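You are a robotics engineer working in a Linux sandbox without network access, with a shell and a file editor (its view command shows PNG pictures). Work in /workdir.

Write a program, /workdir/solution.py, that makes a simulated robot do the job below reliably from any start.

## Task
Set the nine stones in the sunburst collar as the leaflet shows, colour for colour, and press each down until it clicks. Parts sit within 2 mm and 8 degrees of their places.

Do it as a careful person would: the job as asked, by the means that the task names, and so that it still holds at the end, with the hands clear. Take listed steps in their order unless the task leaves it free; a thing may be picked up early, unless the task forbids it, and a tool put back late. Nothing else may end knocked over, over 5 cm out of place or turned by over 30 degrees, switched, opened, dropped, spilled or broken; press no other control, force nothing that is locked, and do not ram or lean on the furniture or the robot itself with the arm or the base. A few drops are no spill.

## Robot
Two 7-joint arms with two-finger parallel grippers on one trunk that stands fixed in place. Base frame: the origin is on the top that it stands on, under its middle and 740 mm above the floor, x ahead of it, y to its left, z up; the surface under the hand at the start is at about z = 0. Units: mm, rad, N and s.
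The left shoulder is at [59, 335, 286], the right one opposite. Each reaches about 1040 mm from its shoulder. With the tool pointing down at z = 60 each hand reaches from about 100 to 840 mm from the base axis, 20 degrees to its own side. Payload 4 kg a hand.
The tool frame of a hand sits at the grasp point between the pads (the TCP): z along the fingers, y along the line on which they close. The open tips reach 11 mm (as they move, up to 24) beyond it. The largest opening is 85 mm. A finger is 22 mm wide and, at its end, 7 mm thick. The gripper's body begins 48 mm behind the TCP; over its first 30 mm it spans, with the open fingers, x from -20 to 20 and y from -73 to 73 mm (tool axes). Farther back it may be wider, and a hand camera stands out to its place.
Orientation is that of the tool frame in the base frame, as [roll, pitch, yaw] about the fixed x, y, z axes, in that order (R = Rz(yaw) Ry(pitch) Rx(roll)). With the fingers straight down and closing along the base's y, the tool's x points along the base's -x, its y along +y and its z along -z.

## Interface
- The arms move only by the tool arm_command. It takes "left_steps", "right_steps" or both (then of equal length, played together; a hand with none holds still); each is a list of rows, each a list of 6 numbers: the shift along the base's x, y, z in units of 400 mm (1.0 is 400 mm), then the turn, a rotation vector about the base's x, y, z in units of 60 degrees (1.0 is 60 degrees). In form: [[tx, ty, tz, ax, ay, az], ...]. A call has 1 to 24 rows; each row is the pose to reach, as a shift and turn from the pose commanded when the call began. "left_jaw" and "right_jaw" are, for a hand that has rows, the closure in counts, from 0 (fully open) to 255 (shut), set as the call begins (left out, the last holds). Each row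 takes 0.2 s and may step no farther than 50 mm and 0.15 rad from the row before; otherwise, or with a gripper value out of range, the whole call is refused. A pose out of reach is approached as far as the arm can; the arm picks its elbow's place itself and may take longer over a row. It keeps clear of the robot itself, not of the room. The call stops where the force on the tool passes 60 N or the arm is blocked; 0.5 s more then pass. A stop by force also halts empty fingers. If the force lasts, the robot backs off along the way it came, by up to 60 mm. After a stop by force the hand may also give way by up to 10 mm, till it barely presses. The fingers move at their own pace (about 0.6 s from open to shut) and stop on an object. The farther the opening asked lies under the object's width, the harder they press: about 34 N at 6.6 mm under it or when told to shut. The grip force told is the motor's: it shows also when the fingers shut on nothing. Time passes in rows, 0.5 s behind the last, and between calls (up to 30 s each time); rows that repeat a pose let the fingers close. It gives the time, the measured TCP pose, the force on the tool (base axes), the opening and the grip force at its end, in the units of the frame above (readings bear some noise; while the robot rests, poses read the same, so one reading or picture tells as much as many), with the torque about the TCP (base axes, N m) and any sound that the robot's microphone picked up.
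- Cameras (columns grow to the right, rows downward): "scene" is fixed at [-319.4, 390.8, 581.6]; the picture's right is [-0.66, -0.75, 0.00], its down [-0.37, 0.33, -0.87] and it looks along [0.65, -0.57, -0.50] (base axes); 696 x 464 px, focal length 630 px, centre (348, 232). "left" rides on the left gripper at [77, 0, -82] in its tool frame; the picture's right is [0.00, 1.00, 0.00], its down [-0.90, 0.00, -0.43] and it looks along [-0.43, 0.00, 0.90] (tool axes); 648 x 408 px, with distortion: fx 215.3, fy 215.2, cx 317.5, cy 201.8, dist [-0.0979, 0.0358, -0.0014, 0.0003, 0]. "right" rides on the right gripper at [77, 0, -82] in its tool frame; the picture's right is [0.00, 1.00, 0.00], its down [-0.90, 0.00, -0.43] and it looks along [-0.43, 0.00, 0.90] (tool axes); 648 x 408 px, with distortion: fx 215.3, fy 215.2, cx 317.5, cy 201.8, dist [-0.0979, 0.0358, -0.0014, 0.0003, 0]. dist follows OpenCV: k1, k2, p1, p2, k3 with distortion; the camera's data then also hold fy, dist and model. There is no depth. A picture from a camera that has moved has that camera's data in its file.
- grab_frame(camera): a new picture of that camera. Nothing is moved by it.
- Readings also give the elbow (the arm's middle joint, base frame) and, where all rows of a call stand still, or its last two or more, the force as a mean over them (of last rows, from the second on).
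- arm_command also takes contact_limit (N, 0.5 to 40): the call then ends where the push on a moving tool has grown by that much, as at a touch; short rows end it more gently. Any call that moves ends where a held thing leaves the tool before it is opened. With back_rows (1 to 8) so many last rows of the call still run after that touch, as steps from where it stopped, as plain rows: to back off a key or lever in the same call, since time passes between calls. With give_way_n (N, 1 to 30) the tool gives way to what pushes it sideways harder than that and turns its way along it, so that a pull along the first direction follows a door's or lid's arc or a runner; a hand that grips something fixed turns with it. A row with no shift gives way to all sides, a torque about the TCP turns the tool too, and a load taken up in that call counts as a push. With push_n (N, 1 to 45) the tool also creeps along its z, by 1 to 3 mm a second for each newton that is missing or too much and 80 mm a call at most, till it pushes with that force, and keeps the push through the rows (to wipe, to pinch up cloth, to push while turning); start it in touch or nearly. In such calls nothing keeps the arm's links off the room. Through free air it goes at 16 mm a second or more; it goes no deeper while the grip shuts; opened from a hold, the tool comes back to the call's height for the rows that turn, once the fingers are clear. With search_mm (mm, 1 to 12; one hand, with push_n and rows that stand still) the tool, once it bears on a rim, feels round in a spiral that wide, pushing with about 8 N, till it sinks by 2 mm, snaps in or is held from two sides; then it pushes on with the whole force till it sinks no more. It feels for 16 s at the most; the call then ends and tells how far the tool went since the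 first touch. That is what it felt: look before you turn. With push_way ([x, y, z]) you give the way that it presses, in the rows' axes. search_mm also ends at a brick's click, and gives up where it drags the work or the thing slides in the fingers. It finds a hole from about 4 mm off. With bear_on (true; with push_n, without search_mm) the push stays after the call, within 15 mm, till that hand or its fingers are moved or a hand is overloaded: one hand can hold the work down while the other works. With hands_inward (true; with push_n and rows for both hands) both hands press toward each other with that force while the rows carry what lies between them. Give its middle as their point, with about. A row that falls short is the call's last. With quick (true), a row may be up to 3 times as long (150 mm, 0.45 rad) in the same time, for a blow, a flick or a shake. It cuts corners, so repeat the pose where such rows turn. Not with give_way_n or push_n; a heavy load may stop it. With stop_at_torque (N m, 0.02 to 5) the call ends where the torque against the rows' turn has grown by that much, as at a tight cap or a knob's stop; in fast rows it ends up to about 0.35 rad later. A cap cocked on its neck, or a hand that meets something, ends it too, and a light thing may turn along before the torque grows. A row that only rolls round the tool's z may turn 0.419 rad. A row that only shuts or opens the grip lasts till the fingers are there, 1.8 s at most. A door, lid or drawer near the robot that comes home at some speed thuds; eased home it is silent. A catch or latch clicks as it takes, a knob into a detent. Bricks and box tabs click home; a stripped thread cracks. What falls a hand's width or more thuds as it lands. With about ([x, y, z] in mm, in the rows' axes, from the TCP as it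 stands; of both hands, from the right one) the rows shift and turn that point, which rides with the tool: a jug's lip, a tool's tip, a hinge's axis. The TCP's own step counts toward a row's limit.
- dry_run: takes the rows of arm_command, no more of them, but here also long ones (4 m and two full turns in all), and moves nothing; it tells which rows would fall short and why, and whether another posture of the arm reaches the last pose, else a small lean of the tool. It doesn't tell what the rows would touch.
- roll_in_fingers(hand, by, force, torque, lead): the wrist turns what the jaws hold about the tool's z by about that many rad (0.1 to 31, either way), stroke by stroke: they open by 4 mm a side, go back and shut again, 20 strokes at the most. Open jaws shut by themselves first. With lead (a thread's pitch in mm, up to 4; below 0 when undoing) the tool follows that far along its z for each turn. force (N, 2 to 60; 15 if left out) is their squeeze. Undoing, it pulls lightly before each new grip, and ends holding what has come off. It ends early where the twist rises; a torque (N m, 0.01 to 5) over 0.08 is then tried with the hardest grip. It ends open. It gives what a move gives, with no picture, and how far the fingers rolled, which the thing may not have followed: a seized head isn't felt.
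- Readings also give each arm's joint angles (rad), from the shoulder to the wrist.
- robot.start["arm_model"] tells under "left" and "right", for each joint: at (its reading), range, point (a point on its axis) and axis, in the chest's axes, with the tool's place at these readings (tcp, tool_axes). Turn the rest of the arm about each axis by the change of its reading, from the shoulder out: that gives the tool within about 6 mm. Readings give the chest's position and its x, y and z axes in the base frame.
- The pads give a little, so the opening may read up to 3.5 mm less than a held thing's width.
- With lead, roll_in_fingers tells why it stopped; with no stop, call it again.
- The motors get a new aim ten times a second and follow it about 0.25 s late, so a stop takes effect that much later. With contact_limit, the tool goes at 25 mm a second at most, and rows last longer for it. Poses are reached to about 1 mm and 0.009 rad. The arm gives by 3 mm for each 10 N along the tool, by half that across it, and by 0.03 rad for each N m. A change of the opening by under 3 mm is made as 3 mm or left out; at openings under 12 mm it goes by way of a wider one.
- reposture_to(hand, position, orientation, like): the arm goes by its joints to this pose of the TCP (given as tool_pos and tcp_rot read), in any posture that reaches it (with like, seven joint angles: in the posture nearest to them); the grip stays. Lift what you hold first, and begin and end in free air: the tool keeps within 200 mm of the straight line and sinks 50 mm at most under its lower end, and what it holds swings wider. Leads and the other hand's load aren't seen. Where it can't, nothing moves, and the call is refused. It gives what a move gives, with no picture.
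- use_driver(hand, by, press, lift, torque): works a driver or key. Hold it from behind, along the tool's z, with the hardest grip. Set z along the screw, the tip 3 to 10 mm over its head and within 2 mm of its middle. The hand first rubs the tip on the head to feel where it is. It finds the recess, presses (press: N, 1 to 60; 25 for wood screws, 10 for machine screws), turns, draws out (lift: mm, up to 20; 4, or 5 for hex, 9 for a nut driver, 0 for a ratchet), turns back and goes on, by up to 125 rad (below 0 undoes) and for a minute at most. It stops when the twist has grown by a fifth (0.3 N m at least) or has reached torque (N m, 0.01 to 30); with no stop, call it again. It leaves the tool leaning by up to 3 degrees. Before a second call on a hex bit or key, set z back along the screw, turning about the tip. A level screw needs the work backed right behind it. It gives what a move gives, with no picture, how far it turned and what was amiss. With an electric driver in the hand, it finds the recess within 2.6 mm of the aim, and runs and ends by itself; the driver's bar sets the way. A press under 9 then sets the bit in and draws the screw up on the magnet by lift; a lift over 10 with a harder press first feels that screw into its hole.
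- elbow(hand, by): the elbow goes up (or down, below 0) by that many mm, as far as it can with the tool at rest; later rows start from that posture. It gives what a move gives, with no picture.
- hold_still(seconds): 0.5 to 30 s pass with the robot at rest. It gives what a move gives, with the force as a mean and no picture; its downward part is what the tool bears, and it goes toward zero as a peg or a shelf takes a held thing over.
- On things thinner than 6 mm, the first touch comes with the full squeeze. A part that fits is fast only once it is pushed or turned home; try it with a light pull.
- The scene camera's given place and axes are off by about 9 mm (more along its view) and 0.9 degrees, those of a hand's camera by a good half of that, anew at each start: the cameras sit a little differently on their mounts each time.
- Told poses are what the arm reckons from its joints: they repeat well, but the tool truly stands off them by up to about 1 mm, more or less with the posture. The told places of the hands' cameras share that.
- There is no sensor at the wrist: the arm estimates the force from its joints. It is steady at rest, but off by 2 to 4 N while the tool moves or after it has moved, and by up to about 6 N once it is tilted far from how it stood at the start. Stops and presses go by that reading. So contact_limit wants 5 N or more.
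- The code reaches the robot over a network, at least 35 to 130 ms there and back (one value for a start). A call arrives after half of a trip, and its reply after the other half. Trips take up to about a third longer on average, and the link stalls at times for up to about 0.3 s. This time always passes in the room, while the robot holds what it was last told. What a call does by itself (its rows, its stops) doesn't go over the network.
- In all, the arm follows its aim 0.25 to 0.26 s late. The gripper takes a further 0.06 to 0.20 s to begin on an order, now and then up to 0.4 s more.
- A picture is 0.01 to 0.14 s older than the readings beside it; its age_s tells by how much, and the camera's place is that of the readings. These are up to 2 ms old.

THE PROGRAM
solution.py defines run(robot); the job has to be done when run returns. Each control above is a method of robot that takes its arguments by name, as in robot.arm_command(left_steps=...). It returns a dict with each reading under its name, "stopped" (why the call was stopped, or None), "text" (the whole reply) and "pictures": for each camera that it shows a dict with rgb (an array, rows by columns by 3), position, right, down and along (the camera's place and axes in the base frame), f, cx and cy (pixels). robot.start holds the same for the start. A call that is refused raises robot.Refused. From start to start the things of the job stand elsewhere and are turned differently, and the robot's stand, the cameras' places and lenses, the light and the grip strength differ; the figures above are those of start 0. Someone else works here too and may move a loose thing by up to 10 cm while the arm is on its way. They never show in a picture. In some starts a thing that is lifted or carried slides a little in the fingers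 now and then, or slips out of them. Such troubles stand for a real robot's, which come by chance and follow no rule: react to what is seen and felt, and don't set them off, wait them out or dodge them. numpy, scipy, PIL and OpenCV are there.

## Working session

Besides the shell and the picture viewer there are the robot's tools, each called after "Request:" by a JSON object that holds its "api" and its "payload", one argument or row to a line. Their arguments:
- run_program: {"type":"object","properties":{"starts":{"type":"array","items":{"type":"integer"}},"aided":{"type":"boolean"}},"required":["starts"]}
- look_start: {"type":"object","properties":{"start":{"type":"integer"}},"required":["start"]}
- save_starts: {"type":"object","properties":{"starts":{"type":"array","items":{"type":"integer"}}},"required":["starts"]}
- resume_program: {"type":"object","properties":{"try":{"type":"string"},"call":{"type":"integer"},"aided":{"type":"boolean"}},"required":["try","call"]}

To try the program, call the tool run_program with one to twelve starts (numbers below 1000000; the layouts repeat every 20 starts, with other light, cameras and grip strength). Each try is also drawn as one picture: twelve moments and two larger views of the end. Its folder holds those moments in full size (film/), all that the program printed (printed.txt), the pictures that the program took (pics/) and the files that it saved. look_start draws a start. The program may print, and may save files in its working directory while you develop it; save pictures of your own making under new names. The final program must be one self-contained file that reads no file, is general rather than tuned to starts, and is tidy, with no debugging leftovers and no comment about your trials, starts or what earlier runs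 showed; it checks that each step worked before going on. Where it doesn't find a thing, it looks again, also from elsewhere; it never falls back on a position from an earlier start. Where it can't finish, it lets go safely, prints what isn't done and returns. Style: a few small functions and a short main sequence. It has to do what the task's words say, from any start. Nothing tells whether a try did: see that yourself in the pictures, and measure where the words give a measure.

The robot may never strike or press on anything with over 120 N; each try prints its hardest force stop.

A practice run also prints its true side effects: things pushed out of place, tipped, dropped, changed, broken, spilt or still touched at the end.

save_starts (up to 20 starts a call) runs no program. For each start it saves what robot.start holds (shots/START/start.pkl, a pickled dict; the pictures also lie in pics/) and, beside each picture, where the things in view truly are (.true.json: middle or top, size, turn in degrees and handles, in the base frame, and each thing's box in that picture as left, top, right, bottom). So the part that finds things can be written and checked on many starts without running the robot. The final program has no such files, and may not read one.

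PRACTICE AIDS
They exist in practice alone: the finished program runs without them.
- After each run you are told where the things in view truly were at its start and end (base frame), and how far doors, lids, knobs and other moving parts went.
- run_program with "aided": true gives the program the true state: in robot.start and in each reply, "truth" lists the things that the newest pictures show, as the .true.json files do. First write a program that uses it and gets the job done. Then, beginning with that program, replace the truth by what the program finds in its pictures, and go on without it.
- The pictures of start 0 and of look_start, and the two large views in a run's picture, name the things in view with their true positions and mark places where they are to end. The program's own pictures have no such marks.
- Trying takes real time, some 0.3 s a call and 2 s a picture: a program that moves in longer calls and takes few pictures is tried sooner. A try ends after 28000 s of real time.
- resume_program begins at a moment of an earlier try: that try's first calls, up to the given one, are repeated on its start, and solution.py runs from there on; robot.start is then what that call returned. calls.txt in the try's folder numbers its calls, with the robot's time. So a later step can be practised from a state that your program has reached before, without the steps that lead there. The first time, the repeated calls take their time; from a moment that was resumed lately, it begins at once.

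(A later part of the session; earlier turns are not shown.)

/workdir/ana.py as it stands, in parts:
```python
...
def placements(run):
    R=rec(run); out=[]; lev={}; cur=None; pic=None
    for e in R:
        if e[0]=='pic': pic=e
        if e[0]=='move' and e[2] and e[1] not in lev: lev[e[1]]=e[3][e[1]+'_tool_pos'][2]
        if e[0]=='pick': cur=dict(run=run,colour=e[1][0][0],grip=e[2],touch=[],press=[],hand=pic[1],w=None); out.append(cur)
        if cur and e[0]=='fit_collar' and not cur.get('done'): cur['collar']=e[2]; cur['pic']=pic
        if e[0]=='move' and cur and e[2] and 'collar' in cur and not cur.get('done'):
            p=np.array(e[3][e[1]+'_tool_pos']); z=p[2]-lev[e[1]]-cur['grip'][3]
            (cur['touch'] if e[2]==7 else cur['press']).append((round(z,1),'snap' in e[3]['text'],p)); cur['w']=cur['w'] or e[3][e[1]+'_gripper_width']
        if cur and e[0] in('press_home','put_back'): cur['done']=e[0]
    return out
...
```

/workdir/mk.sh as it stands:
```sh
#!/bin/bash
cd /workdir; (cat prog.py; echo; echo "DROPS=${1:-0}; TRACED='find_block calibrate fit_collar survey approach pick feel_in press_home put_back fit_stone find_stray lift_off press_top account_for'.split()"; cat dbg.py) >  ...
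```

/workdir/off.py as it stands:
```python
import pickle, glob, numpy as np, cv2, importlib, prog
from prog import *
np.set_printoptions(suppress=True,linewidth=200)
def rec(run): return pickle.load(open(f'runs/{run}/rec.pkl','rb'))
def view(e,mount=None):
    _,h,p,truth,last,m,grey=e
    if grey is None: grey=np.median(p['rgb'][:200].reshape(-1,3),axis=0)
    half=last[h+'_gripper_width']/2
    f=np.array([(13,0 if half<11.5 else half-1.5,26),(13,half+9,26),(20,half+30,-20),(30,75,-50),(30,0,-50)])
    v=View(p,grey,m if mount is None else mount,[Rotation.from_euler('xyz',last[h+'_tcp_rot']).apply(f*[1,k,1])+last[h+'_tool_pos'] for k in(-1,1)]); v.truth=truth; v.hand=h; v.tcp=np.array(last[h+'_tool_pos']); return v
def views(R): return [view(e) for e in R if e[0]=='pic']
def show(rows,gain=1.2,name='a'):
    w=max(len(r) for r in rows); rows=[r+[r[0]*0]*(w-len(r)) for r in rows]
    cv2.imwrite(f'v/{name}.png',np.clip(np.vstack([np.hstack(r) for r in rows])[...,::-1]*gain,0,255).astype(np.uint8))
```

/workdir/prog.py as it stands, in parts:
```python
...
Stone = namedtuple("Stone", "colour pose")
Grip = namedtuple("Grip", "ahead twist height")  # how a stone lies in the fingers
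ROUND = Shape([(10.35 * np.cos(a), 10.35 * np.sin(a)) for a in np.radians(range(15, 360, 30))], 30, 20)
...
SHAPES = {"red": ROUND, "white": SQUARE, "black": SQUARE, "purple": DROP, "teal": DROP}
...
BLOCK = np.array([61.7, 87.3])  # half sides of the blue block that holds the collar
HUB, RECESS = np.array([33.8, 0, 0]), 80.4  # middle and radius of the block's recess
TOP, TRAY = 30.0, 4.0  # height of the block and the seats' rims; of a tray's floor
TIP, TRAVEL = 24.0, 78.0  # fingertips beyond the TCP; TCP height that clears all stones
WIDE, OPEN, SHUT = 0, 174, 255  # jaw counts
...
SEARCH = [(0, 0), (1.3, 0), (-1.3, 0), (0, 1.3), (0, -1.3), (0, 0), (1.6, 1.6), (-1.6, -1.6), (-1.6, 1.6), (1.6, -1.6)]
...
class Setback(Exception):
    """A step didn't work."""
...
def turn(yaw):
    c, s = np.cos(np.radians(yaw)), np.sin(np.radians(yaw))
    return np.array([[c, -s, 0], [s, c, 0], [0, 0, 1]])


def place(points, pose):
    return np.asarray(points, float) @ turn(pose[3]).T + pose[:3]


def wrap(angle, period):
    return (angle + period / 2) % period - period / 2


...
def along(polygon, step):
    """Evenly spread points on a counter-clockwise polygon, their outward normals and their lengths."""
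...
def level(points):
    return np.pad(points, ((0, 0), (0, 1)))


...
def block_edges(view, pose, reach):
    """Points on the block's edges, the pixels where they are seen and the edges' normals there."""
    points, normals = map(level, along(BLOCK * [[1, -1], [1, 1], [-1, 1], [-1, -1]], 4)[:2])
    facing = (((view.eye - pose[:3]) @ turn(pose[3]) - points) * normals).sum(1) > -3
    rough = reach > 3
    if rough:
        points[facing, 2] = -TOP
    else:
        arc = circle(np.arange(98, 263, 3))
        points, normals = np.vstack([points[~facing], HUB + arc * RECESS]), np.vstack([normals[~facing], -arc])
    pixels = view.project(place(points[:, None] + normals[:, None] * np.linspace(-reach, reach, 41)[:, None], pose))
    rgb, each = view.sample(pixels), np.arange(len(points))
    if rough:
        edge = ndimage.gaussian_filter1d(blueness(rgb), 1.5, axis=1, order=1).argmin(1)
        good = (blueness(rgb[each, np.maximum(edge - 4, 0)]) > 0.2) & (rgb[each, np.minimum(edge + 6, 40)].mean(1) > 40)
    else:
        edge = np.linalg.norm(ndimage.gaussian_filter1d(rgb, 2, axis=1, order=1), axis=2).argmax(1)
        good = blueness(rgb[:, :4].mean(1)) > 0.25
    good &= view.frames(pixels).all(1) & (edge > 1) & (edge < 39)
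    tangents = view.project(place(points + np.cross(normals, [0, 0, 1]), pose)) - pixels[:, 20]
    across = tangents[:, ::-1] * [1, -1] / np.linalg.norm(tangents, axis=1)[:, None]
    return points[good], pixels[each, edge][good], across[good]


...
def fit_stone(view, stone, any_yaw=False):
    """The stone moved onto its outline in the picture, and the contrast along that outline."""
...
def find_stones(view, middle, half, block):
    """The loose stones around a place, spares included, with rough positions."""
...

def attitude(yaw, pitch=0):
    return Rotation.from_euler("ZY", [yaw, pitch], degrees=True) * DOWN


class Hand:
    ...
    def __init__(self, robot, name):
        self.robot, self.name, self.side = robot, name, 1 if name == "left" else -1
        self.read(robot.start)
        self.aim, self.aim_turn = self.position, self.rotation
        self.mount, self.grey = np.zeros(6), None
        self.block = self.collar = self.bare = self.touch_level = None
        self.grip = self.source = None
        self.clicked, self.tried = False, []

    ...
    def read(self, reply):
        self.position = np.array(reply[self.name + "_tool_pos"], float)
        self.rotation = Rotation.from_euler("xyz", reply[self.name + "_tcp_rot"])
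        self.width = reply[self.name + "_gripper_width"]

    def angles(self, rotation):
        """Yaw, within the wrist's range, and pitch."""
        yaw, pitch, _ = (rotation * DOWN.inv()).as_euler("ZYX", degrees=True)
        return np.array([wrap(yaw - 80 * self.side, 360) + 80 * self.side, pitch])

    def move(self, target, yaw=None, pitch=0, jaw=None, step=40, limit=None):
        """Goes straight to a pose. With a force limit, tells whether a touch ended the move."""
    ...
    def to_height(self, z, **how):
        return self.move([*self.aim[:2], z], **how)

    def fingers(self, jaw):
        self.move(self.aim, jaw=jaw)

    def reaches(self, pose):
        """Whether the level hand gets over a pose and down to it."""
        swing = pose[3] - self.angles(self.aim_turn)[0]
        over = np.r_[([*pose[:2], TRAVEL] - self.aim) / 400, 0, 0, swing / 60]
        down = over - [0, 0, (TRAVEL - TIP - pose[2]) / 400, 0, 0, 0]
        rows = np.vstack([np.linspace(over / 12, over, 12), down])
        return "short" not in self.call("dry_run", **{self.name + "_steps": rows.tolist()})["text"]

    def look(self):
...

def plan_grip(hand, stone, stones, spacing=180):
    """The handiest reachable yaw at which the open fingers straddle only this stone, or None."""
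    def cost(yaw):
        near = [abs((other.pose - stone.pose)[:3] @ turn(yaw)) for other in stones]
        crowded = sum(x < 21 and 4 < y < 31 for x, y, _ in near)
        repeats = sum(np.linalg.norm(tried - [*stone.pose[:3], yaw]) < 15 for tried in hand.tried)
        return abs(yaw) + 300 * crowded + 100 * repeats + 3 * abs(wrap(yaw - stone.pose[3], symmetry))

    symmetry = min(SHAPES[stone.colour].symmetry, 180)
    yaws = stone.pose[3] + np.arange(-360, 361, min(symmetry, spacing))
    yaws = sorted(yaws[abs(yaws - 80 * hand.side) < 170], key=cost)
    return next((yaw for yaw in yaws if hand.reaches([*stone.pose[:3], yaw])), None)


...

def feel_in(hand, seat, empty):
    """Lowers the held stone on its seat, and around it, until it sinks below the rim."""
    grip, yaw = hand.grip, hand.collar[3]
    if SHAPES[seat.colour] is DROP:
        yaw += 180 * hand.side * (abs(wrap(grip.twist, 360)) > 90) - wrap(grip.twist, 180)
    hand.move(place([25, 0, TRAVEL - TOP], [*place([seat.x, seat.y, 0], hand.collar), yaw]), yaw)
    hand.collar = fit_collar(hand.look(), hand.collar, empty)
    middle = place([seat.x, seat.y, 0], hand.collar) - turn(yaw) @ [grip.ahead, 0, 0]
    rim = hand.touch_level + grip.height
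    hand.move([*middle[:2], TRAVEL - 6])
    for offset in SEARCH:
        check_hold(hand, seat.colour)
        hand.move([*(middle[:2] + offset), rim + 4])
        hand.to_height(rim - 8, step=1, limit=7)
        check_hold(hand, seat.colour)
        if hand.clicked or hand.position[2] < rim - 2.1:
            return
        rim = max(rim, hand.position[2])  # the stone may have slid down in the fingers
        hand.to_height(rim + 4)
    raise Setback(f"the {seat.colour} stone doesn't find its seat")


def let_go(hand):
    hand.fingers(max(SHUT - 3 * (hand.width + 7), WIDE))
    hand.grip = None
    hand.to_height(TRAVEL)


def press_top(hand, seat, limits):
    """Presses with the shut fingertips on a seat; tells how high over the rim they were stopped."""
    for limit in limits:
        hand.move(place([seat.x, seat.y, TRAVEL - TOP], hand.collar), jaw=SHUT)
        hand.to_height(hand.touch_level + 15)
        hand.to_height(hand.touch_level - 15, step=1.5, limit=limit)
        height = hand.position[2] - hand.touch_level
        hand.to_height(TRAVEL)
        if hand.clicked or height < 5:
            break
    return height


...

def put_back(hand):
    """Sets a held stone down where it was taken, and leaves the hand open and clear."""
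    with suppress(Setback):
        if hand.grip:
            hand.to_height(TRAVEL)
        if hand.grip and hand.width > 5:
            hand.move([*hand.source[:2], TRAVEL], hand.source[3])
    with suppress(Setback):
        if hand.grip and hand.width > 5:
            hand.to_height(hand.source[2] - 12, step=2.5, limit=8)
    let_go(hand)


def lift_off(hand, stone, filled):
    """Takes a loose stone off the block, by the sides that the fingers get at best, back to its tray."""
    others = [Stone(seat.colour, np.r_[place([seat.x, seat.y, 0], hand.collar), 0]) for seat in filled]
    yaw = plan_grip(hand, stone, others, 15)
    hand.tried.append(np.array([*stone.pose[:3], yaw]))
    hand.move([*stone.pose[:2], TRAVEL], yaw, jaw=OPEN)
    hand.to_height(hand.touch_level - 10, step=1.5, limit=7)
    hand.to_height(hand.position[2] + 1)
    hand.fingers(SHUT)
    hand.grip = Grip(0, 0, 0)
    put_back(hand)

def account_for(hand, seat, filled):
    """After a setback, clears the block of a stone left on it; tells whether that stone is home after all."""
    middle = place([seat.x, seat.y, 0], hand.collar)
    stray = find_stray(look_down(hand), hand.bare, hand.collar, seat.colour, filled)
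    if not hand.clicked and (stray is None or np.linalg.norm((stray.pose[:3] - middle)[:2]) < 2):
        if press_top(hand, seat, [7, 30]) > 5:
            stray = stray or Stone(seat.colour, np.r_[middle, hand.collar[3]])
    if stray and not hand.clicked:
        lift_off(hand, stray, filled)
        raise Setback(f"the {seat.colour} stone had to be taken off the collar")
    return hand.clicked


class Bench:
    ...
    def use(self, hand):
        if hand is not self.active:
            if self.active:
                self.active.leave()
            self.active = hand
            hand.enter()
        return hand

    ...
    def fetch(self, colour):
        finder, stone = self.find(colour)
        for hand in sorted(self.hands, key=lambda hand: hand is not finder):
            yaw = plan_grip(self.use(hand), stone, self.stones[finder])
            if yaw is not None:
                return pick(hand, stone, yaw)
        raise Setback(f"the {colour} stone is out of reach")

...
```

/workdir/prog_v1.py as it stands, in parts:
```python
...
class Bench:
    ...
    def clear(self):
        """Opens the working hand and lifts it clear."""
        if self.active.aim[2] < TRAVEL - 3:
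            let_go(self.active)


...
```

```bash
cd /workdir; python - <<'E'
s=open('prog.py').read()
def rep(a,b):
    global s
    assert s.count(a)==1,(s.count(a),a)
    s=s.replace(a,b)
a=s.index('def plan_grip(');b=s.index('def feel_in(')
s=s[:a]+'''def plan_grip(hand, stone, obstacles):
    """The reachable yaw that leaves the open fingers the most room, square to the stone if it can be; or None."""
    shape = SHAPES[stone.colour]
    walls = place(level(along((BLOCK - 4) * CORNERS, 8)[0]), hand.block) if stone.pose[2] < TOP / 2 else []
    near = np.reshape([*obstacles, *walls], (-1, 3)) - stone.pose[:3]

    def cost(yaw):
        x, y, _ = abs(near @ turn(yaw)).T
        overlap = np.min([20 - x, shape.width / 2 + 19 - y, y - 2], axis=0).max(initial=0)
        failures = sum(np.linalg.norm(pose[:2] - stone.pose[:2]) < 10 and abs(wrap(yaw - pose[3], 180)) < 25
                       for pose in hand.blocked)
        return abs(yaw) + 100 * overlap + 400 * failures + (250 if askew(stone, yaw) else 0)

    yaws = stone.pose[3] + np.arange(-360, 361, 30)
    yaws = sorted(yaws[abs(yaws - 80 * hand.side) < 170], key=cost)
    return next((yaw for yaw in yaws if hand.reaches([*stone.pose[:3], yaw])), None)


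def askew(stone, yaw):
    return abs(wrap(stone.pose[3] - yaw, min(SHAPES[stone.colour].symmetry, 180))) > 15


def approach(hand, stone, yaw):
    """Hovers over the stone until a close look agrees with the hand's pose."""
    for _ in range(4):
        hand.move([*stone.pose[:2], TRAVEL], yaw, jaw=OPEN)
        view, last = hand.look(), np.array([*stone.pose[:3], yaw])
        stones = find_stones(view, stone.pose, 130, hand.block)
        alike = [other for other in stones if other.colour == stone.colour]
        if not alike:
            break
        nearest = min(alike, key=lambda other: np.linalg.norm((other.pose - last)[:2]))
        stone, contrast = fit_stone(view, nearest, True)
        yaw = plan_grip(hand, stone, [other.pose[:3] for other in stones if other is not nearest])
        if yaw is None:
            break
        if contrast > 10 and np.linalg.norm((stone.pose - last)[:2]) < 6 and abs(yaw - last[3]) < 40:
            return stone, yaw, view
    raise Setback(f"the {stone.colour} stone isn't where it was seen")


def straddle(hand, stone, yaw, width):
    """Lowers the open fingers on both sides of a stone; tells the height of what they touch."""
    hand.move([*stone.pose[:2], TRAVEL], yaw, jaw=opening(width))
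    if not hand.to_height(stone.pose[2] + TIP + 16, step=5, limit=12):
        hand.to_height(stone.pose[2] + TIP - 12, step=1.5, limit=7)
    return TOP + hand.position[2] - hand.touch_level


def square_up(hand, yaw):
    """Turns the jaws about the twelve-sided stone to where they close farthest, which is on two flats."""
    yaws, widths = yaw + np.array([0, 10, -10]), []
    for trial in yaws:
        hand.move(hand.aim, trial)
        hand.fingers(SHUT)
        widths.append(hand.width)
        hand.fingers(opening(ROUND.width))
    narrowest = np.angle(-np.exp(12j * np.radians(yaws)) @ widths, deg=True) / 12
    hand.move(hand.aim, yaw + wrap(narrowest - yaw, ROUND.symmetry))


def holds(hand, colour):
    return abs(hand.width - SHAPES[colour].width) < 1.2


def pick(hand, stone, yaw):
    """Feels for the floor beside the stone, and grips it just high enough to clear a seat's rim."""
    stone, yaw, view = approach(hand, stone, yaw)
    shape = SHAPES[stone.colour]
    hand.blocked.append(np.array([*stone.pose[:3], yaw]))
    hand.places.append(hand.blocked[-1])
    if askew(stone, yaw):
        move_away(hand, stone, yaw, hand.places[0])
    felt = straddle(hand, stone, yaw, shape.width)
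    if felt > TRAY + 5.5:
        raise Setback("something is under the fingers")
    floor = felt if felt < TRAY + 1.5 else TRAY  # else a finger is on the tray's rim
    bottom = hand.touch_level + floor - TOP
    stone, _ = fit_stone(view, Stone(stone.colour, np.array([*stone.pose[:2], floor, stone.pose[3]])))
    hand.to_height(max(bottom + 4.6, hand.position[2] + 1))
    if shape is ROUND:
        square_up(hand, yaw)
    hand.fingers(SHUT)
    if not holds(hand, stone.colour):
        let_go(hand)
        raise Setback(f"the {stone.colour} stone isn't between the fingers")
    hand.blocked.pop()
    yaw = hand.angles(hand.rotation)[0]
    hand.source = np.array([*hand.position[:2], floor, yaw])
    hand.grip = Grip(((stone.pose[:3] - hand.position) @ turn(yaw))[0], stone.pose[3] - yaw, hand.position[2] - bottom)
    hand.to_height(TRAVEL)


'''+s[b:]
a=s.index('    for offset in SEARCH:');b=s.index('def press_top(')
s=s[:a]+'''    for offset in SEARCH:
        hand.move([*(middle[:2] + offset), rim + 4])
        if holds(hand, seat.colour):
            hand.to_height(rim - 8, step=1, limit=7)
        if not holds(hand, seat.colour):
            raise Setback(f"the {seat.colour} stone has slipped")
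        if hand.clicked or hand.position[2] < rim - 2.1:
            return
        rim = max(rim, hand.position[2])  # the stone may have slid down in the fingers
        hand.to_height(rim + 4)
    raise Setback(f"the {seat.colour} stone doesn't find its seat")


def let_go(hand):
    hand.fingers(opening(hand.width))
    hand.grip = None
    hand.to_height(TRAVEL)


'''+s[b:]
a=s.index('def put_back(');b=s.index('def account_for(')
s=s[:a]+'''def put_back(hand):
    """Sets a held stone down at its source, and leaves the hand clear."""
    with suppress(Setback):
        hand.to_height(max(hand.aim[2], TRAVEL))
        if hand.grip and hand.width > 5:
            hand.move([*hand.source[:2], TRAVEL], hand.source[3])
    with suppress(Setback):
        if hand.grip and hand.width > 5:
            hand.to_height(TIP - 8, step=2.5, limit=8)
    if hand.grip:
        let_go(hand)


def move_away(hand, stone, yaw, target):
    """Takes a stone that lies badly by any two sides, to be put back at a free place and picked anew."""
    straddle(hand, stone, yaw, 20)
    hand.to_height(hand.position[2] + 1)
    hand.fingers(SHUT)
    hand.grip, hand.source = Grip(0, 0, 0), target
    raise Setback(f"the {stone.colour} stone has to be laid down again")


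'''+s[b:]
rep('''        lift_off(hand, stray, filled)
        raise Setback(f"the {seat.colour} stone had to be taken off the collar")
''','''        yaw = plan_grip(hand, stray, [place([other.x, other.y, 0], hand.collar) for other in filled])
        hand.blocked.append(np.array([*stray.pose[:3], yaw]))
        move_away(hand, stray, yaw, hand.source)
''')
rep("yaw = plan_grip(self.use(hand), stone, self.stones[finder])","yaw = plan_grip(self.use(hand), stone, [other.pose[:3] for other in self.stones[finder]])")
rep("self.clicked, self.tried = False, []","self.clicked, self.blocked, self.places = False, [], []")
rep('''def attitude(yaw, pitch=0):''','''def opening(width):
    """The jaw count that leaves room on both sides of a width."""
    return max(SHUT - 3 * (width + 7), WIDE)


def attitude(yaw, pitch=0):''')
rep("BLOCK * [[1, -1], [1, 1], [-1, 1], [-1, -1]]","BLOCK * CORNERS")
rep("HUB, RECESS =","CORNERS = [[1, -1], [1, 1], [-1, 1], [-1, -1]]\nHUB, RECESS =")
open('prog.py','w').write(s)
E
sed -i 's/find_stray lift_off/find_stray move_away straddle/' mk.sh; ./mk.sh 0; sed -i "s/if cur and e\[0\]=='fit_collar' and not cur.get('done')/if cur and e[0]=='fit_collar' and not cur.get('done')/" ana.py
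```

```text
(no output)
```

Request:
{"api": "run_program", "payload": {
  "starts": [35,43,60,61,62,63,64,65,66,67,68,69],
  "aided": true
}}

```text
start 35: the program ran to its end; ended at 356 s after 240 calls; force stops 0; side effects: none; picture: runs/017_start35/film.png
truly, at the start (base frame, mm): round stone middle [322.0, 140.0, 10.0], turned -115.0 degrees; square stone middle [354.0, -213.0, 10.0], turned -114.0 degrees; square stone middle [222.0, 136.0, 10.0], turned -58.0 degrees; square stone middle [254.0, -218.0, 10.0], turned -78.0 degrees; drop stone middle [253.0, -169.0, 10.0], turned -103.0 degrees; drop stone middle [272.0, 187.0, 10.0], turned -92.0 degrees; drop stone middle [302.0, -164.0, 10.0], turned -59.0 degrees; drop stone middle [305.0, -214.0, 10.0], turned -63.0 degrees; drop stone middle [221.0, 187.0, 10.0], turned -67.0 degrees; collar leaflet middle [571.0, -35.0, 133.0], turned -100.0 degrees; spare stone middle [354.0, -161.0, 10.0], turned -67.0 degrees; sunburst collar middle [311.0, -5.0, 27.0], turned -90.0 degrees; stone tray middle [303.0, -190.0, 5.0], turned -87.0 degrees; spare bead middle [365.0, -331.0, 11.0], turned -90.0 degrees; ribbed bead middle [315.0, -331.0, 8.0], turned -90.0 degrees; ring bead middle [365.0, -379.0, 8.0], turned -90.0 degrees
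truly, at the end (base frame, mm): round stone middle [345.0, -5.0, 33.0], turned -120.0 degrees; square stone middle [327.0, -33.0, 33.0], turned -89.0 degrees; square stone middle [311.0, -5.0, 33.0], turned -89.0 degrees; square stone middle [326.0, 24.0, 33.0], turned -88.0 degrees; drop stone middle [327.0, -65.0, 33.0], turned -90.0 degrees; drop stone middle [296.0, -42.0, 33.0], turned -88.0 degrees; drop stone middle [284.0, -5.0, 33.0], turned -87.0 degrees; drop stone middle [296.0, 31.0, 33.0], turned -92.0 degrees; drop stone middle [326.0, 55.0, 33.0], turned -90.0 degrees; charm bar middle [310.0, -492.0, 94.0], turned -90.0 degrees; sunburst collar middle [311.0, -5.0, 27.0], turned -89.0 degrees; collar leaflet middle [571.0, -35.0, 133.0], turned -100.0 degrees; barrel bead middle [265.0, -379.0, 10.0], turned -90.0 degrees; spare stone middle [273.0, 138.0, 10.0], turned -103.0 degrees; loop nut middle [265.0, -601.0, 17.0], turned -65.0 degrees; spare bead middle [315.0, -379.0, 10.0], turned -90.0 degrees

start 43: the program ran to its end; ended at 446 s after 325 calls; force stops 0; side effects: none; picture: runs/017_start43/film.png
truly, at the start (base frame, mm): round stone middle [360.0, 166.0, 10.0], turned -108.0 degrees; square stone middle [405.0, -231.0, 10.0], turned -116.0 degrees; square stone middle [262.0, 149.0, 10.0], turned -50.0 degrees; square stone middle [305.0, -233.0, 10.0], turned -80.0 degrees; drop stone middle [305.0, -183.0, 10.0], turned -105.0 degrees; drop stone middle [304.0, 206.0, 10.0], turned -84.0 degrees; drop stone middle [355.0, -180.0, 10.0], turned -61.0 degrees; drop stone middle [356.0, -230.0, 10.0], turned -65.0 degrees; drop stone middle [254.0, 199.0, 10.0], turned -60.0 degrees; collar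 leaflet middle [590.0, 90.0, 133.0], turned -99.0 degrees; spare stone middle [407.0, -180.0, 10.0], turned -69.0 degrees; stone tray middle [355.0, -207.0, 5.0], turned -89.0 degrees; sunburst collar middle [311.0, -5.0, 27.0], turned -90.0 degrees; spare stone middle [311.0, 157.0, 10.0], turned -95.0 degrees; stone tray middle [307.0, 182.0, 5.0], turned -80.0 degrees; spare bead middle [365.0, -331.0, 11.0], turned -90.0 degrees
truly, at the end (base frame, mm): round stone middle [345.0, -5.0, 33.0], turned -90.0 degrees; square stone middle [326.0, -34.0, 33.0], turned -90.0 degrees; square stone middle [311.0, -5.0, 33.0], turned -89.0 degrees; square stone middle [327.0, 23.0, 33.0], turned -90.0 degrees; drop stone middle [327.0, 55.0, 33.0], turned -92.0 degrees; drop stone middle [296.0, 32.0, 33.0], turned -88.0 degrees; drop stone middle [284.0, -5.0, 33.0], turned -93.0 degrees; drop stone middle [296.0, -42.0, 33.0], turned -92.0 degrees; drop stone middle [326.0, -66.0, 33.0], turned -91.0 degrees; sunburst collar middle [311.0, -5.0, 27.0], turned -90.0 degrees; spare stone middle [312.0, 158.0, 10.0], turned -95.0 degrees; collar leaflet middle [590.0, 90.0, 133.0], turned -99.0 degrees; stone tray middle [307.0, 183.0, 5.0], turned -80.0 degrees; spare stone middle [408.0, -181.0, 10.0], turned -69.0 degrees; polishing cloth middle [209.0, 653.0, 16.0], its own corners [[124.0, 687.0, 1.0], [104.0, 605.0, 2.0], [274.0, 655.0, 1.0], [245.0, 778.0, 1.0]], 32% lying open; stone tray middle [355.0, -208.0, 5.0], turned -89.0 degrees

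start 60: the program ran to its end; ended at 348 s after 237 calls; force stops 0; side effects: none; picture: runs/017_start60/film.png
truly, at the start (base frame, mm): round stone middle [365.0, 140.0, 10.0], turned -96.0 degrees; square stone middle [296.0, -271.0, 10.0], turned -115.0 degrees; square stone middle [272.0, 104.0, 10.0], turned -39.0 degrees; square stone middle [196.0, -275.0, 10.0], turned -79.0 degrees; drop stone middle [195.0, -226.0, 10.0], turned -104.0 degrees; drop stone middle [302.0, 169.0, 10.0], turned -73.0 degrees; drop stone middle [245.0, -221.0, 10.0], turned -59.0 degrees; drop stone middle [247.0, -272.0, 10.0], turned -64.0 degrees; drop stone middle [255.0, 152.0, 10.0], turned -48.0 degrees; collar leaflet middle [590.0, -22.0, 133.0], turned -80.0 degrees; spare stone middle [297.0, -220.0, 10.0], turned -68.0 degrees; spare bead middle [365.0, -381.0, 11.0], turned -90.0 degrees; sunburst collar middle [311.0, -55.0, 27.0], turned -90.0 degrees; ribbed bead middle [315.0, -381.0, 8.0], turned -90.0 degrees; spare stone middle [319.0, 122.0, 10.0], turned -84.0 degrees; ring bead middle [365.0, -429.0, 8.0], turned -90.0 degrees
truly, at the end (base frame, mm): round stone middle [344.0, -55.0, 33.0], turned -89.0 degrees; square stone middle [326.0, -84.0, 33.0], turned -89.0 degrees; square stone middle [310.0, -56.0, 33.0], turned 1.0 degrees; square stone middle [325.0, -27.0, 33.0], turned -89.0 degrees; drop stone middle [284.0, -56.0, 33.0], turned -87.0 degrees; drop stone middle [296.0, -93.0, 33.0], turned -90.0 degrees; drop stone middle [327.0, -116.0, 33.0], turned -91.0 degrees; drop stone middle [295.0, -19.0, 33.0], turned -91.0 degrees; drop stone middle [325.0, 4.0, 33.0], turned -90.0 degrees; charm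 bar middle [310.0, -542.0, 94.0], turned -90.0 degrees; sunburst collar middle [311.0, -56.0, 27.0], turned -89.0 degrees; spare stone middle [319.0, 122.0, 10.0], turned -84.0 degrees; barrel bead middle [265.0, -429.0, 10.0], turned -90.0 degrees; spare bead middle [315.0, -429.0, 10.0], turned -90.0 degrees; drum bead middle [265.0, -381.0, 12.0], turned -90.0 degrees; bead tray middle [315.0, -405.0, 5.0], turned -90.0 degrees

start 61: the program ran to its end; ended at 468 s after 313 calls; force stops 0; side effects: none; picture: runs/017_start61/film.png
truly, at the start (base frame, mm): round stone middle [271.0, 194.0, 10.0], turned -127.0 degrees; square stone middle [235.0, -169.0, 10.0], turned -129.0 degrees; square stone middle [173.0, 211.0, 10.0], turned -70.0 degrees; square stone middle [137.0, -149.0, 10.0], turned -93.0 degrees; drop stone middle [148.0, -101.0, 10.0], turned -118.0 degrees; drop stone middle [232.0, 251.0, 10.0], turned -104.0 degrees; drop stone middle [197.0, -108.0, 10.0], turned -73.0 degrees; drop stone middle [187.0, -158.0, 10.0], turned -78.0 degrees; drop stone middle [183.0, 261.0, 10.0], turned -79.0 degrees; collar leaflet middle [521.0, 37.0, 133.0], turned -94.0 degrees; sunburst collar middle [261.0, 45.0, 27.0], turned -90.0 degrees; spare stone middle [248.0, -119.0, 10.0], turned -82.0 degrees; stone tray middle [191.0, -134.0, 5.0], turned -102.0 degrees; spare stone middle [222.0, 202.0, 10.0], turned -115.0 degrees; stone tray middle [226.0, 227.0, 5.0], turned -100.0 degrees; spare bead middle [315.0, -281.0, 11.0], turned -90.0 degrees
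truly, at the end (base frame, mm): round stone middle [296.0, 45.0, 33.0], turned -120.0 degrees; square stone middle [277.0, 17.0, 33.0], turned -90.0 degrees; square stone middle [262.0, 45.0, 33.0], turned -90.0 degrees; square stone middle [277.0, 74.0, 33.0], turned -90.0 degrees; drop stone middle [235.0, 45.0, 33.0], turned -88.0 degrees; drop stone middle [247.0, 8.0, 33.0], turned -89.0 degrees; drop stone middle [277.0, 105.0, 33.0], turned -92.0 degrees; drop stone middle [246.0, 82.0, 33.0], turned -91.0 degrees; drop stone middle [277.0, -15.0, 33.0], turned -90.0 degrees; sunburst collar middle [262.0, 45.0, 27.0], turned -90.0 degrees; collar leaflet middle [521.0, 37.0, 133.0], turned -94.0 degrees; spare stone middle [248.0, -119.0, 10.0], turned -82.0 degrees; stone tray middle [191.0, -134.0, 5.0], turned -102.0 degrees; spare stone middle [222.0, 204.0, 10.0], turned -115.0 degrees; stone tray middle [227.0, 229.0, 5.0], turned -100.0 degrees; polishing cloth middle [159.0, 703.0, 16.0], its own corners [[74.0, 737.0, 1.0], [54.0, 655.0, 2.0], [224.0, 705.0, 1.0], [195.0, 828.0, 1.0]], 32% lying open

start 62: the program ran to its end; ended at 383 s after 255 calls; force stops 0; side effects: none; picture: runs/017_start62/film.png
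truly, at the start (base frame, mm): round stone middle [360.0, 125.0, 10.0], turned -129.0 degrees; square stone middle [382.0, -262.0, 10.0], turned -106.0 degrees; square stone middle [263.0, 145.0, 10.0], turned -72.0 degrees; square stone middle [283.0, -281.0, 10.0], turned -70.0 degrees; drop stone middle [275.0, -232.0, 10.0], turned -95.0 degrees; drop stone middle [323.0, 183.0, 10.0], turned -106.0 degrees; drop stone middle [324.0, -221.0, 10.0], turned -51.0 degrees; drop stone middle [333.0, -270.0, 10.0], turned -55.0 degrees; drop stone middle [274.0, 195.0, 10.0], turned -81.0 degrees; collar leaflet middle [572.0, 38.0, 133.0], turned -94.0 degrees; spare stone middle [312.0, 135.0, 10.0], turned -117.0 degrees; stone tray middle [317.0, 159.0, 5.0], turned -102.0 degrees; spare stone middle [375.0, -211.0, 10.0], turned -59.0 degrees; sunburst collar middle [311.0, -55.0, 27.0], turned -90.0 degrees; stone tray middle [328.0, -247.0, 5.0], turned -79.0 degrees; spare bead middle [365.0, -381.0, 11.0], turned -90.0 degrees
truly, at the end (base frame, mm): round stone middle [345.0, -56.0, 33.0], turned -117.0 degrees; square stone middle [326.0, -84.0, 33.0], turned -90.0 degrees; square stone middle [311.0, -56.0, 33.0], turned -89.0 degrees; square stone middle [326.0, -27.0, 33.0], turned -89.0 degrees; drop stone middle [284.0, -56.0, 33.0], turned -91.0 degrees; drop stone middle [296.0, -93.0, 33.0], turned -91.0 degrees; drop stone middle [326.0, -116.0, 33.0], turned -92.0 degrees; drop stone middle [295.0, -19.0, 33.0], turned -89.0 degrees; drop stone middle [326.0, 5.0, 33.0], turned -88.0 degrees; charm bar middle [310.0, -542.0, 94.0], turned -90.0 degrees; sunburst collar middle [311.0, -56.0, 27.0], turned -90.0 degrees; barrel bead middle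 [265.0, -429.0, 10.0], turned -90.0 degrees; spare bead middle [315.0, -429.0, 10.0], turned -90.0 degrees; spare stone middle [312.0, 136.0, 10.0], turned -117.0 degrees; collar leaflet middle [572.0, 38.0, 133.0], turned -94.0 degrees; drum bead middle [265.0, -381.0, 12.0], turned -90.0 degrees

start 63: the program ran to its end; ended at 394 s after 268 calls; force stops 0; side effects: none; picture: runs/017_start63/film.png
truly, at the start (base frame, mm): round stone middle [360.0, 166.0, 10.0], turned -108.0 degrees; square stone middle [405.0, -231.0, 10.0], turned -116.0 degrees; square stone middle [262.0, 149.0, 10.0], turned -50.0 degrees; square stone middle [305.0, -233.0, 10.0], turned -80.0 degrees; drop stone middle [305.0, -183.0, 10.0], turned -105.0 degrees; drop stone middle [304.0, 206.0, 10.0], turned -84.0 degrees; drop stone middle [355.0, -180.0, 10.0], turned -61.0 degrees; drop stone middle [356.0, -230.0, 10.0], turned -65.0 degrees; drop stone middle [254.0, 199.0, 10.0], turned -60.0 degrees; spare stone middle [407.0, -180.0, 10.0], turned -69.0 degrees; stone tray middle [355.0, -207.0, 5.0], turned -89.0 degrees; collar leaflet middle [590.0, 90.0, 133.0], turned -99.0 degrees; sunburst collar middle [311.0, -5.0, 27.0], turned -90.0 degrees; spare bead middle [365.0, -331.0, 11.0], turned -90.0 degrees; ribbed bead middle [315.0, -331.0, 8.0], turned -90.0 degrees; ring bead middle [365.0, -379.0, 8.0], turned -90.0 degrees
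truly, at the end (base frame, mm): round stone middle [345.0, -5.0, 33.0], turned -90.0 degrees; square stone middle [327.0, -34.0, 33.0], turned -90.0 degrees; square stone middle [311.0, -6.0, 33.0], turned -90.0 degrees; square stone middle [326.0, 23.0, 33.0], turned -91.0 degrees; drop stone middle [326.0, 55.0, 33.0], turned -89.0 degrees; drop stone middle [296.0, 31.0, 33.0], turned -89.0 degrees; drop stone middle [284.0, -6.0, 33.0], turned -89.0 degrees; drop stone middle [296.0, -42.0, 33.0], turned -89.0 degrees; drop stone middle [327.0, -66.0, 33.0], turned -90.0 degrees; sunburst collar middle [311.0, -6.0, 27.0], turned -90.0 degrees; spare stone middle [312.0, 158.0, 10.0], turned -95.0 degrees; collar leaflet middle [590.0, 90.0, 133.0], turned -99.0 degrees; stone tray middle [307.0, 183.0, 5.0], turned -80.0 degrees; spare stone middle [408.0, -182.0, 10.0], turned -69.0 degrees; polishing cloth middle [209.0, 653.0, 16.0], its own corners [[124.0, 687.0, 1.0], [104.0, 605.0, 2.0], [274.0, 655.0, 1.0], [245.0, 778.0, 1.0]], 32% lying open; stone tray middle [355.0, -209.0, 5.0], turned -89.0 degrees

start 64: the program ran to its end; ended at 366 s after 243 calls; force stops 0; side effects: none; picture: runs/017_start64/film.png
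truly, at the start (base frame, mm): round stone middle [324.0, 127.0, 10.0], turned -118.0 degrees; square stone middle [297.0, -265.0, 10.0], turned -111.0 degrees; square stone middle [224.0, 128.0, 10.0], turned -60.0 degrees; square stone middle [198.0, -276.0, 10.0], turned -74.0 degrees; drop stone middle [194.0, -227.0, 10.0], turned -99.0 degrees; drop stone middle [276.0, 177.0, 10.0], turned -94.0 degrees; drop stone middle [243.0, -219.0, 10.0], turned -55.0 degrees; drop stone middle [249.0, -269.0, 10.0], turned -60.0 degrees; drop stone middle [226.0, 179.0, 10.0], turned -70.0 degrees; collar leaflet middle [521.0, 60.0, 133.0], turned -91.0 degrees; spare stone middle [274.0, 127.0, 10.0], turned -105.0 degrees; stone tray middle [275.0, 152.0, 5.0], turned -90.0 degrees; spare stone middle [295.0, -213.0, 10.0], turned -64.0 degrees; sunburst collar middle [261.0, -55.0, 27.0], turned -90.0 degrees; stone tray middle [245.0, -245.0, 5.0], turned -84.0 degrees; spare bead middle [315.0, -381.0, 11.0], turned -90.0 degrees
truly, at the end (base frame, mm): round stone middle [295.0, -56.0, 33.0], turned -120.0 degrees; square stone middle [276.0, -84.0, 33.0], turned -90.0 degrees; square stone middle [261.0, -56.0, 33.0], turned -90.0 degrees; square stone middle [277.0, -27.0, 33.0], turned -1.0 degrees; drop stone middle [234.0, -55.0, 33.0], turned -91.0 degrees; drop stone middle [245.0, -92.0, 33.0], turned -88.0 degrees; drop stone middle [276.0, -116.0, 33.0], turned -90.0 degrees; drop stone middle [246.0, -19.0, 33.0], turned -91.0 degrees; drop stone middle [277.0, 5.0, 33.0], turned -89.0 degrees; charm bar middle [260.0, -542.0, 94.0], turned -90.0 degrees; sunburst collar middle [261.0, -56.0, 27.0], turned -90.0 degrees; collar leaflet middle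 [521.0, 60.0, 133.0], turned -91.0 degrees; spare bead middle [265.0, -429.0, 10.0], turned -90.0 degrees; barrel bead middle [215.0, -429.0, 10.0], turned -90.0 degrees; ring bead middle [315.0, -429.0, 8.0], turned -90.0 degrees; spare stone middle [274.0, 127.0, 10.0], turned -105.0 degrees

start 65: the program ran to its end; ended at 374 s after 264 calls; force stops 0; side effects: none; picture: runs/017_start65/film.png
truly, at the start (base frame, mm): round stone middle [284.0, 169.0, 10.0], turned -107.0 degrees; square stone middle [412.0, -201.0, 10.0], turned -113.0 degrees; square stone middle [185.0, 151.0, 10.0], turned -50.0 degrees; square stone middle [313.0, -208.0, 10.0], turned -77.0 degrees; drop stone middle [311.0, -159.0, 10.0], turned -102.0 degrees; drop stone middle [227.0, 209.0, 10.0], turned -84.0 degrees; drop stone middle [360.0, -153.0, 10.0], turned -58.0 degrees; drop stone middle [363.0, -203.0, 10.0], turned -62.0 degrees; drop stone middle [177.0, 202.0, 10.0], turned -59.0 degrees; spare stone middle [412.0, -150.0, 10.0], turned -66.0 degrees; collar leaflet middle [604.0, 41.0, 133.0], turned -90.0 degrees; sunburst collar middle [311.0, -5.0, 27.0], turned -90.0 degrees; stone tray middle [361.0, -179.0, 5.0], turned -86.0 degrees; spare bead middle [365.0, -331.0, 11.0], turned -90.0 degrees; spare stone middle [234.0, 160.0, 10.0], turned -95.0 degrees; stone tray middle [230.0, 185.0, 5.0], turned -80.0 degrees
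truly, at the end (base frame, mm): round stone middle [345.0, -5.0, 33.0], turned -121.0 degrees; square stone middle [327.0, -34.0, 33.0], turned -90.0 degrees; square stone middle [311.0, -5.0, 33.0], turned -91.0 degrees; square stone middle [327.0, 23.0, 33.0], turned -90.0 degrees; drop stone middle [285.0, -5.0, 33.0], turned -90.0 degrees; drop stone middle [296.0, -42.0, 33.0], turned -88.0 degrees; drop stone middle [327.0, -65.0, 33.0], turned -91.0 degrees; drop stone middle [296.0, 31.0, 33.0], turned -91.0 degrees; drop stone middle [327.0, 55.0, 33.0], turned -90.0 degrees; charm bar middle [310.0, -492.0, 94.0], turned -90.0 degrees; sunburst collar middle [312.0, -5.0, 27.0], turned -90.0 degrees; barrel bead middle [265.0, -379.0, 10.0], turned -90.0 degrees; loop nut middle [265.0, -601.0, 17.0], turned -65.0 degrees; spare bead middle [315.0, -379.0, 10.0], turned -90.0 degrees; barrel bead middle [315.0, -601.0, 10.0], turned -90.0 degrees; spare stone middle [413.0, -151.0, 10.0], turned -66.0 degrees

start 66: the program ran to its end; ended at 430 s after 284 calls; force stops 0; side effects: none; picture: runs/017_start66/film.png
truly, at the start (base frame, mm): round stone middle [364.0, 201.0, 10.0], turned -104.0 degrees; square stone middle [364.0, -214.0, 10.0], turned -118.0 degrees; square stone middle [267.0, 178.0, 10.0], turned -46.0 degrees; square stone middle [264.0, -213.0, 10.0], turned -82.0 degrees; drop stone middle [266.0, -164.0, 10.0], turned -107.0 degrees; drop stone middle [305.0, 238.0, 10.0], turned -80.0 degrees; drop stone middle [316.0, -162.0, 10.0], turned -62.0 degrees; drop stone middle [315.0, -212.0, 10.0], turned -67.0 degrees; drop stone middle [256.0, 228.0, 10.0], turned -56.0 degrees; collar leaflet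 middle [580.0, -42.0, 133.0], turned -87.0 degrees; spare stone middle [368.0, -163.0, 10.0], turned -71.0 degrees; sunburst collar middle [311.0, -5.0, 27.0], turned -90.0 degrees; spare stone middle [316.0, 190.0, 10.0], turned -91.0 degrees; stone tray middle [310.0, 214.0, 5.0], turned -76.0 degrees; stone tray middle [314.0, -189.0, 5.0], turned -91.0 degrees; spare bead middle [365.0, -331.0, 11.0], turned -90.0 degrees
truly, at the end (base frame, mm): round stone middle [345.0, -5.0, 33.0], turned -120.0 degrees; square stone middle [327.0, -34.0, 33.0], turned -91.0 degrees; square stone middle [311.0, -5.0, 33.0], turned -90.0 degrees; square stone middle [327.0, 23.0, 33.0], turned -90.0 degrees; drop stone middle [327.0, -65.0, 33.0], turned -90.0 degrees; drop stone middle [296.0, -42.0, 33.0], turned -88.0 degrees; drop stone middle [285.0, -5.0, 33.0], turned -91.0 degrees; drop stone middle [296.0, 31.0, 33.0], turned -92.0 degrees; drop stone middle [327.0, 55.0, 33.0], turned -89.0 degrees; charm bar middle [310.0, -492.0, 94.0], turned -90.0 degrees; sunburst collar middle [311.0, -5.0, 27.0], turned -90.0 degrees; barrel bead middle [265.0, -379.0, 10.0], turned -90.0 degrees; collar leaflet middle [580.0, -42.0, 133.0], turned -87.0 degrees; spare bead middle [315.0, -379.0, 10.0], turned -90.0 degrees; spare stone middle [368.0, -164.0, 10.0], turned -71.0 degrees; drum bead middle [265.0, -331.0, 12.0], turned -90.0 degrees

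start 67: the program ran to its end; ended at 412 s after 289 calls; force stops 0; side effects: none; picture: runs/017_start67/film.png
truly, at the start (base frame, mm): round stone middle [234.0, 92.0, 10.0], turned -117.0 degrees; square stone middle [289.0, -275.0, 10.0], turned -135.0 degrees; square stone middle [134.0, 91.0, 10.0], turned -59.0 degrees; square stone middle [194.0, -244.0, 10.0], turned -99.0 degrees; drop stone middle [210.0, -198.0, 10.0], turned -124.0 degrees; drop stone middle [184.0, 141.0, 10.0], turned -93.0 degrees; drop stone middle [258.0, -211.0, 10.0], turned -80.0 degrees; drop stone middle [243.0, -259.0, 10.0], turned -84.0 degrees; drop stone middle [134.0, 142.0, 10.0], turned -69.0 degrees; collar leaflet middle [498.0, -91.0, 133.0], turned -90.0 degrees; sunburst collar middle [261.0, -55.0, 27.0], turned -90.0 degrees; spare stone middle [184.0, 92.0, 10.0], turned -104.0 degrees; stone tray middle [183.0, 117.0, 5.0], turned -89.0 degrees; charm leaflet middle [509.0, -540.0, 133.0], turned -90.0 degrees; spare stone middle [308.0, -228.0, 10.0], turned -88.0 degrees; spare bead middle [315.0, -381.0, 11.0], turned -90.0 degrees
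truly, at the end (base frame, mm): round stone middle [296.0, -55.0, 33.0], turned -118.0 degrees; square stone middle [277.0, -84.0, 33.0], turned -180.0 degrees; square stone middle [262.0, -55.0, 33.0], turned -89.0 degrees; square stone middle [277.0, -27.0, 33.0], turned -90.0 degrees; drop stone middle [277.0, 5.0, 33.0], turned -87.0 degrees; drop stone middle [247.0, -92.0, 33.0], turned -90.0 degrees; drop stone middle [235.0, -55.0, 33.0], turned -91.0 degrees; drop stone middle [246.0, -19.0, 33.0], turned -91.0 degrees; drop stone middle [277.0, -115.0, 33.0], turned -92.0 degrees; collar leaflet middle [498.0, -91.0, 133.0], turned -90.0 degrees; sunburst collar middle [262.0, -55.0, 27.0], turned -90.0 degrees; spare stone middle [184.0, 92.0, 10.0], turned -104.0 degrees; polishing cloth middle [158.0, 603.0, 16.0], its own corners [[74.0, 637.0, 1.0], [54.0, 555.0, 2.0], [224.0, 605.0, 1.0], [195.0, 728.0, 1.0]], 32% lying open; stone tray middle [183.0, 117.0, 5.0], turned -89.0 degrees; spare stone middle [308.0, -229.0, 10.0], turned -88.0 degrees; stone tray middle [249.0, -237.0, 5.0], turned -108.0 degrees

start 68: the program ran to its end; ended at 366 s after 241 calls; force stops 0; side effects: none; picture: runs/017_start68/film.png
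truly, at the start (base frame, mm): round stone middle [358.0, 138.0, 10.0], turned -121.0 degrees; square stone middle [306.0, -201.0, 10.0], turned -114.0 degrees; square stone middle [258.0, 145.0, 10.0], turned -64.0 degrees; square stone middle [206.0, -206.0, 10.0], turned -78.0 degrees; drop stone middle [205.0, -157.0, 10.0], turned -103.0 degrees; drop stone middle [312.0, 191.0, 10.0], turned -98.0 degrees; drop stone middle [255.0, -152.0, 10.0], turned -59.0 degrees; drop stone middle [257.0, -202.0, 10.0], turned -63.0 degrees; drop stone middle [262.0, 196.0, 10.0], turned -73.0 degrees; collar leaflet middle [540.0, 56.0, 133.0], turned -93.0 degrees; spare stone middle [308.0, 141.0, 10.0], turned -109.0 degrees; stone tray middle [309.0, 166.0, 5.0], turned -94.0 degrees; sunburst collar middle [261.0, -5.0, 27.0], turned -90.0 degrees; spare stone middle [307.0, -150.0, 10.0], turned -67.0 degrees; stone tray middle [255.0, -178.0, 5.0], turned -87.0 degrees; spare bead middle [315.0, -331.0, 11.0], turned -90.0 degrees
truly, at the end (base frame, mm): round stone middle [295.0, -6.0, 33.0], turned -123.0 degrees; square stone middle [276.0, -34.0, 33.0], turned -91.0 degrees; square stone middle [261.0, -5.0, 33.0], turned -90.0 degrees; square stone middle [277.0, 23.0, 33.0], turned -91.0 degrees; drop stone middle [277.0, 55.0, 33.0], turned -89.0 degrees; drop stone middle [245.0, -42.0, 33.0], turned -88.0 degrees; drop stone middle [234.0, -5.0, 33.0], turned -91.0 degrees; drop stone middle [246.0, 31.0, 33.0], turned -92.0 degrees; drop stone middle [275.0, -66.0, 33.0], turned -92.0 degrees; sunburst collar middle [261.0, -5.0, 27.0], turned -91.0 degrees; collar leaflet middle [540.0, 56.0, 133.0], turned -93.0 degrees; spare stone middle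 [308.0, 142.0, 10.0], turned -109.0 degrees; spare stone middle [307.0, -151.0, 10.0], turned -67.0 degrees; stone tray middle [310.0, 167.0, 5.0], turned -94.0 degrees; stone tray middle [255.0, -179.0, 5.0], turned -87.0 degrees; polishing cloth middle [159.0, 653.0, 16.0], its own corners [[74.0, 687.0, 1.0], [54.0, 605.0, 2.0], [224.0, 655.0, 1.0], [195.0, 778.0, 1.0]], 32% lying open

start 69: the program ran to its end; ended at 550 s after 392 calls; force stops 0; side effects: none; picture: runs/017_start69/film.png
truly, at the start (base frame, mm): round stone middle [295.0, 123.0, 10.0], turned -142.0 degrees; square stone middle [249.0, -249.0, 10.0], turned -120.0 degrees; square stone middle [204.0, 165.0, 10.0], turned -85.0 degrees; square stone middle [149.0, -244.0, 10.0], turned -84.0 degrees; drop stone middle [153.0, -195.0, 10.0], turned -109.0 degrees; drop stone middle [271.0, 189.0, 10.0], turned -119.0 degrees; drop stone middle [202.0, -195.0, 10.0], turned -64.0 degrees; drop stone middle [200.0, -245.0, 10.0], turned -69.0 degrees; drop stone middle [226.0, 211.0, 10.0], turned -94.0 degrees; collar leaflet middle [511.0, -75.0, 133.0], turned -94.0 degrees; sunburst collar middle [261.0, -55.0, 27.0], turned -90.0 degrees; spare stone middle [254.0, -198.0, 10.0], turned -73.0 degrees; spare stone middle [249.0, 144.0, 10.0], turned -130.0 degrees; stone tray middle [260.0, 167.0, 5.0], turned -115.0 degrees; stone tray middle [200.0, -221.0, 5.0], turned -93.0 degrees; spare bead middle [315.0, -381.0, 11.0], turned -90.0 degrees
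truly, at the end (base frame, mm): round stone middle [295.0, -55.0, 33.0], turned -150.0 degrees; square stone middle [277.0, -83.0, 33.0], turned -90.0 degrees; square stone middle [261.0, -55.0, 33.0], turned -91.0 degrees; square stone middle [277.0, -26.0, 33.0], turned 1.0 degrees; drop stone middle [235.0, -55.0, 33.0], turned -88.0 degrees; drop stone middle [246.0, -92.0, 33.0], turned -89.0 degrees; drop stone middle [277.0, -115.0, 33.0], turned -93.0 degrees; drop stone middle [246.0, -18.0, 33.0], turned -90.0 degrees; drop stone middle [277.0, 5.0, 33.0], turned -90.0 degrees; charm bar middle [260.0, -542.0, 94.0], turned -90.0 degrees; sunburst collar middle [262.0, -55.0, 27.0], turned -90.0 degrees; collar leaflet middle [511.0, -75.0, 133.0], turned -94.0 degrees; spare bead middle [265.0, -429.0, 10.0], turned -90.0 degrees; barrel bead middle [215.0, -429.0, 10.0], turned -90.0 degrees; ring bead middle [315.0, -429.0, 8.0], turned -90.0 degrees; bead tray middle [265.0, -405.0, 5.0], turned -90.0 degrees
```

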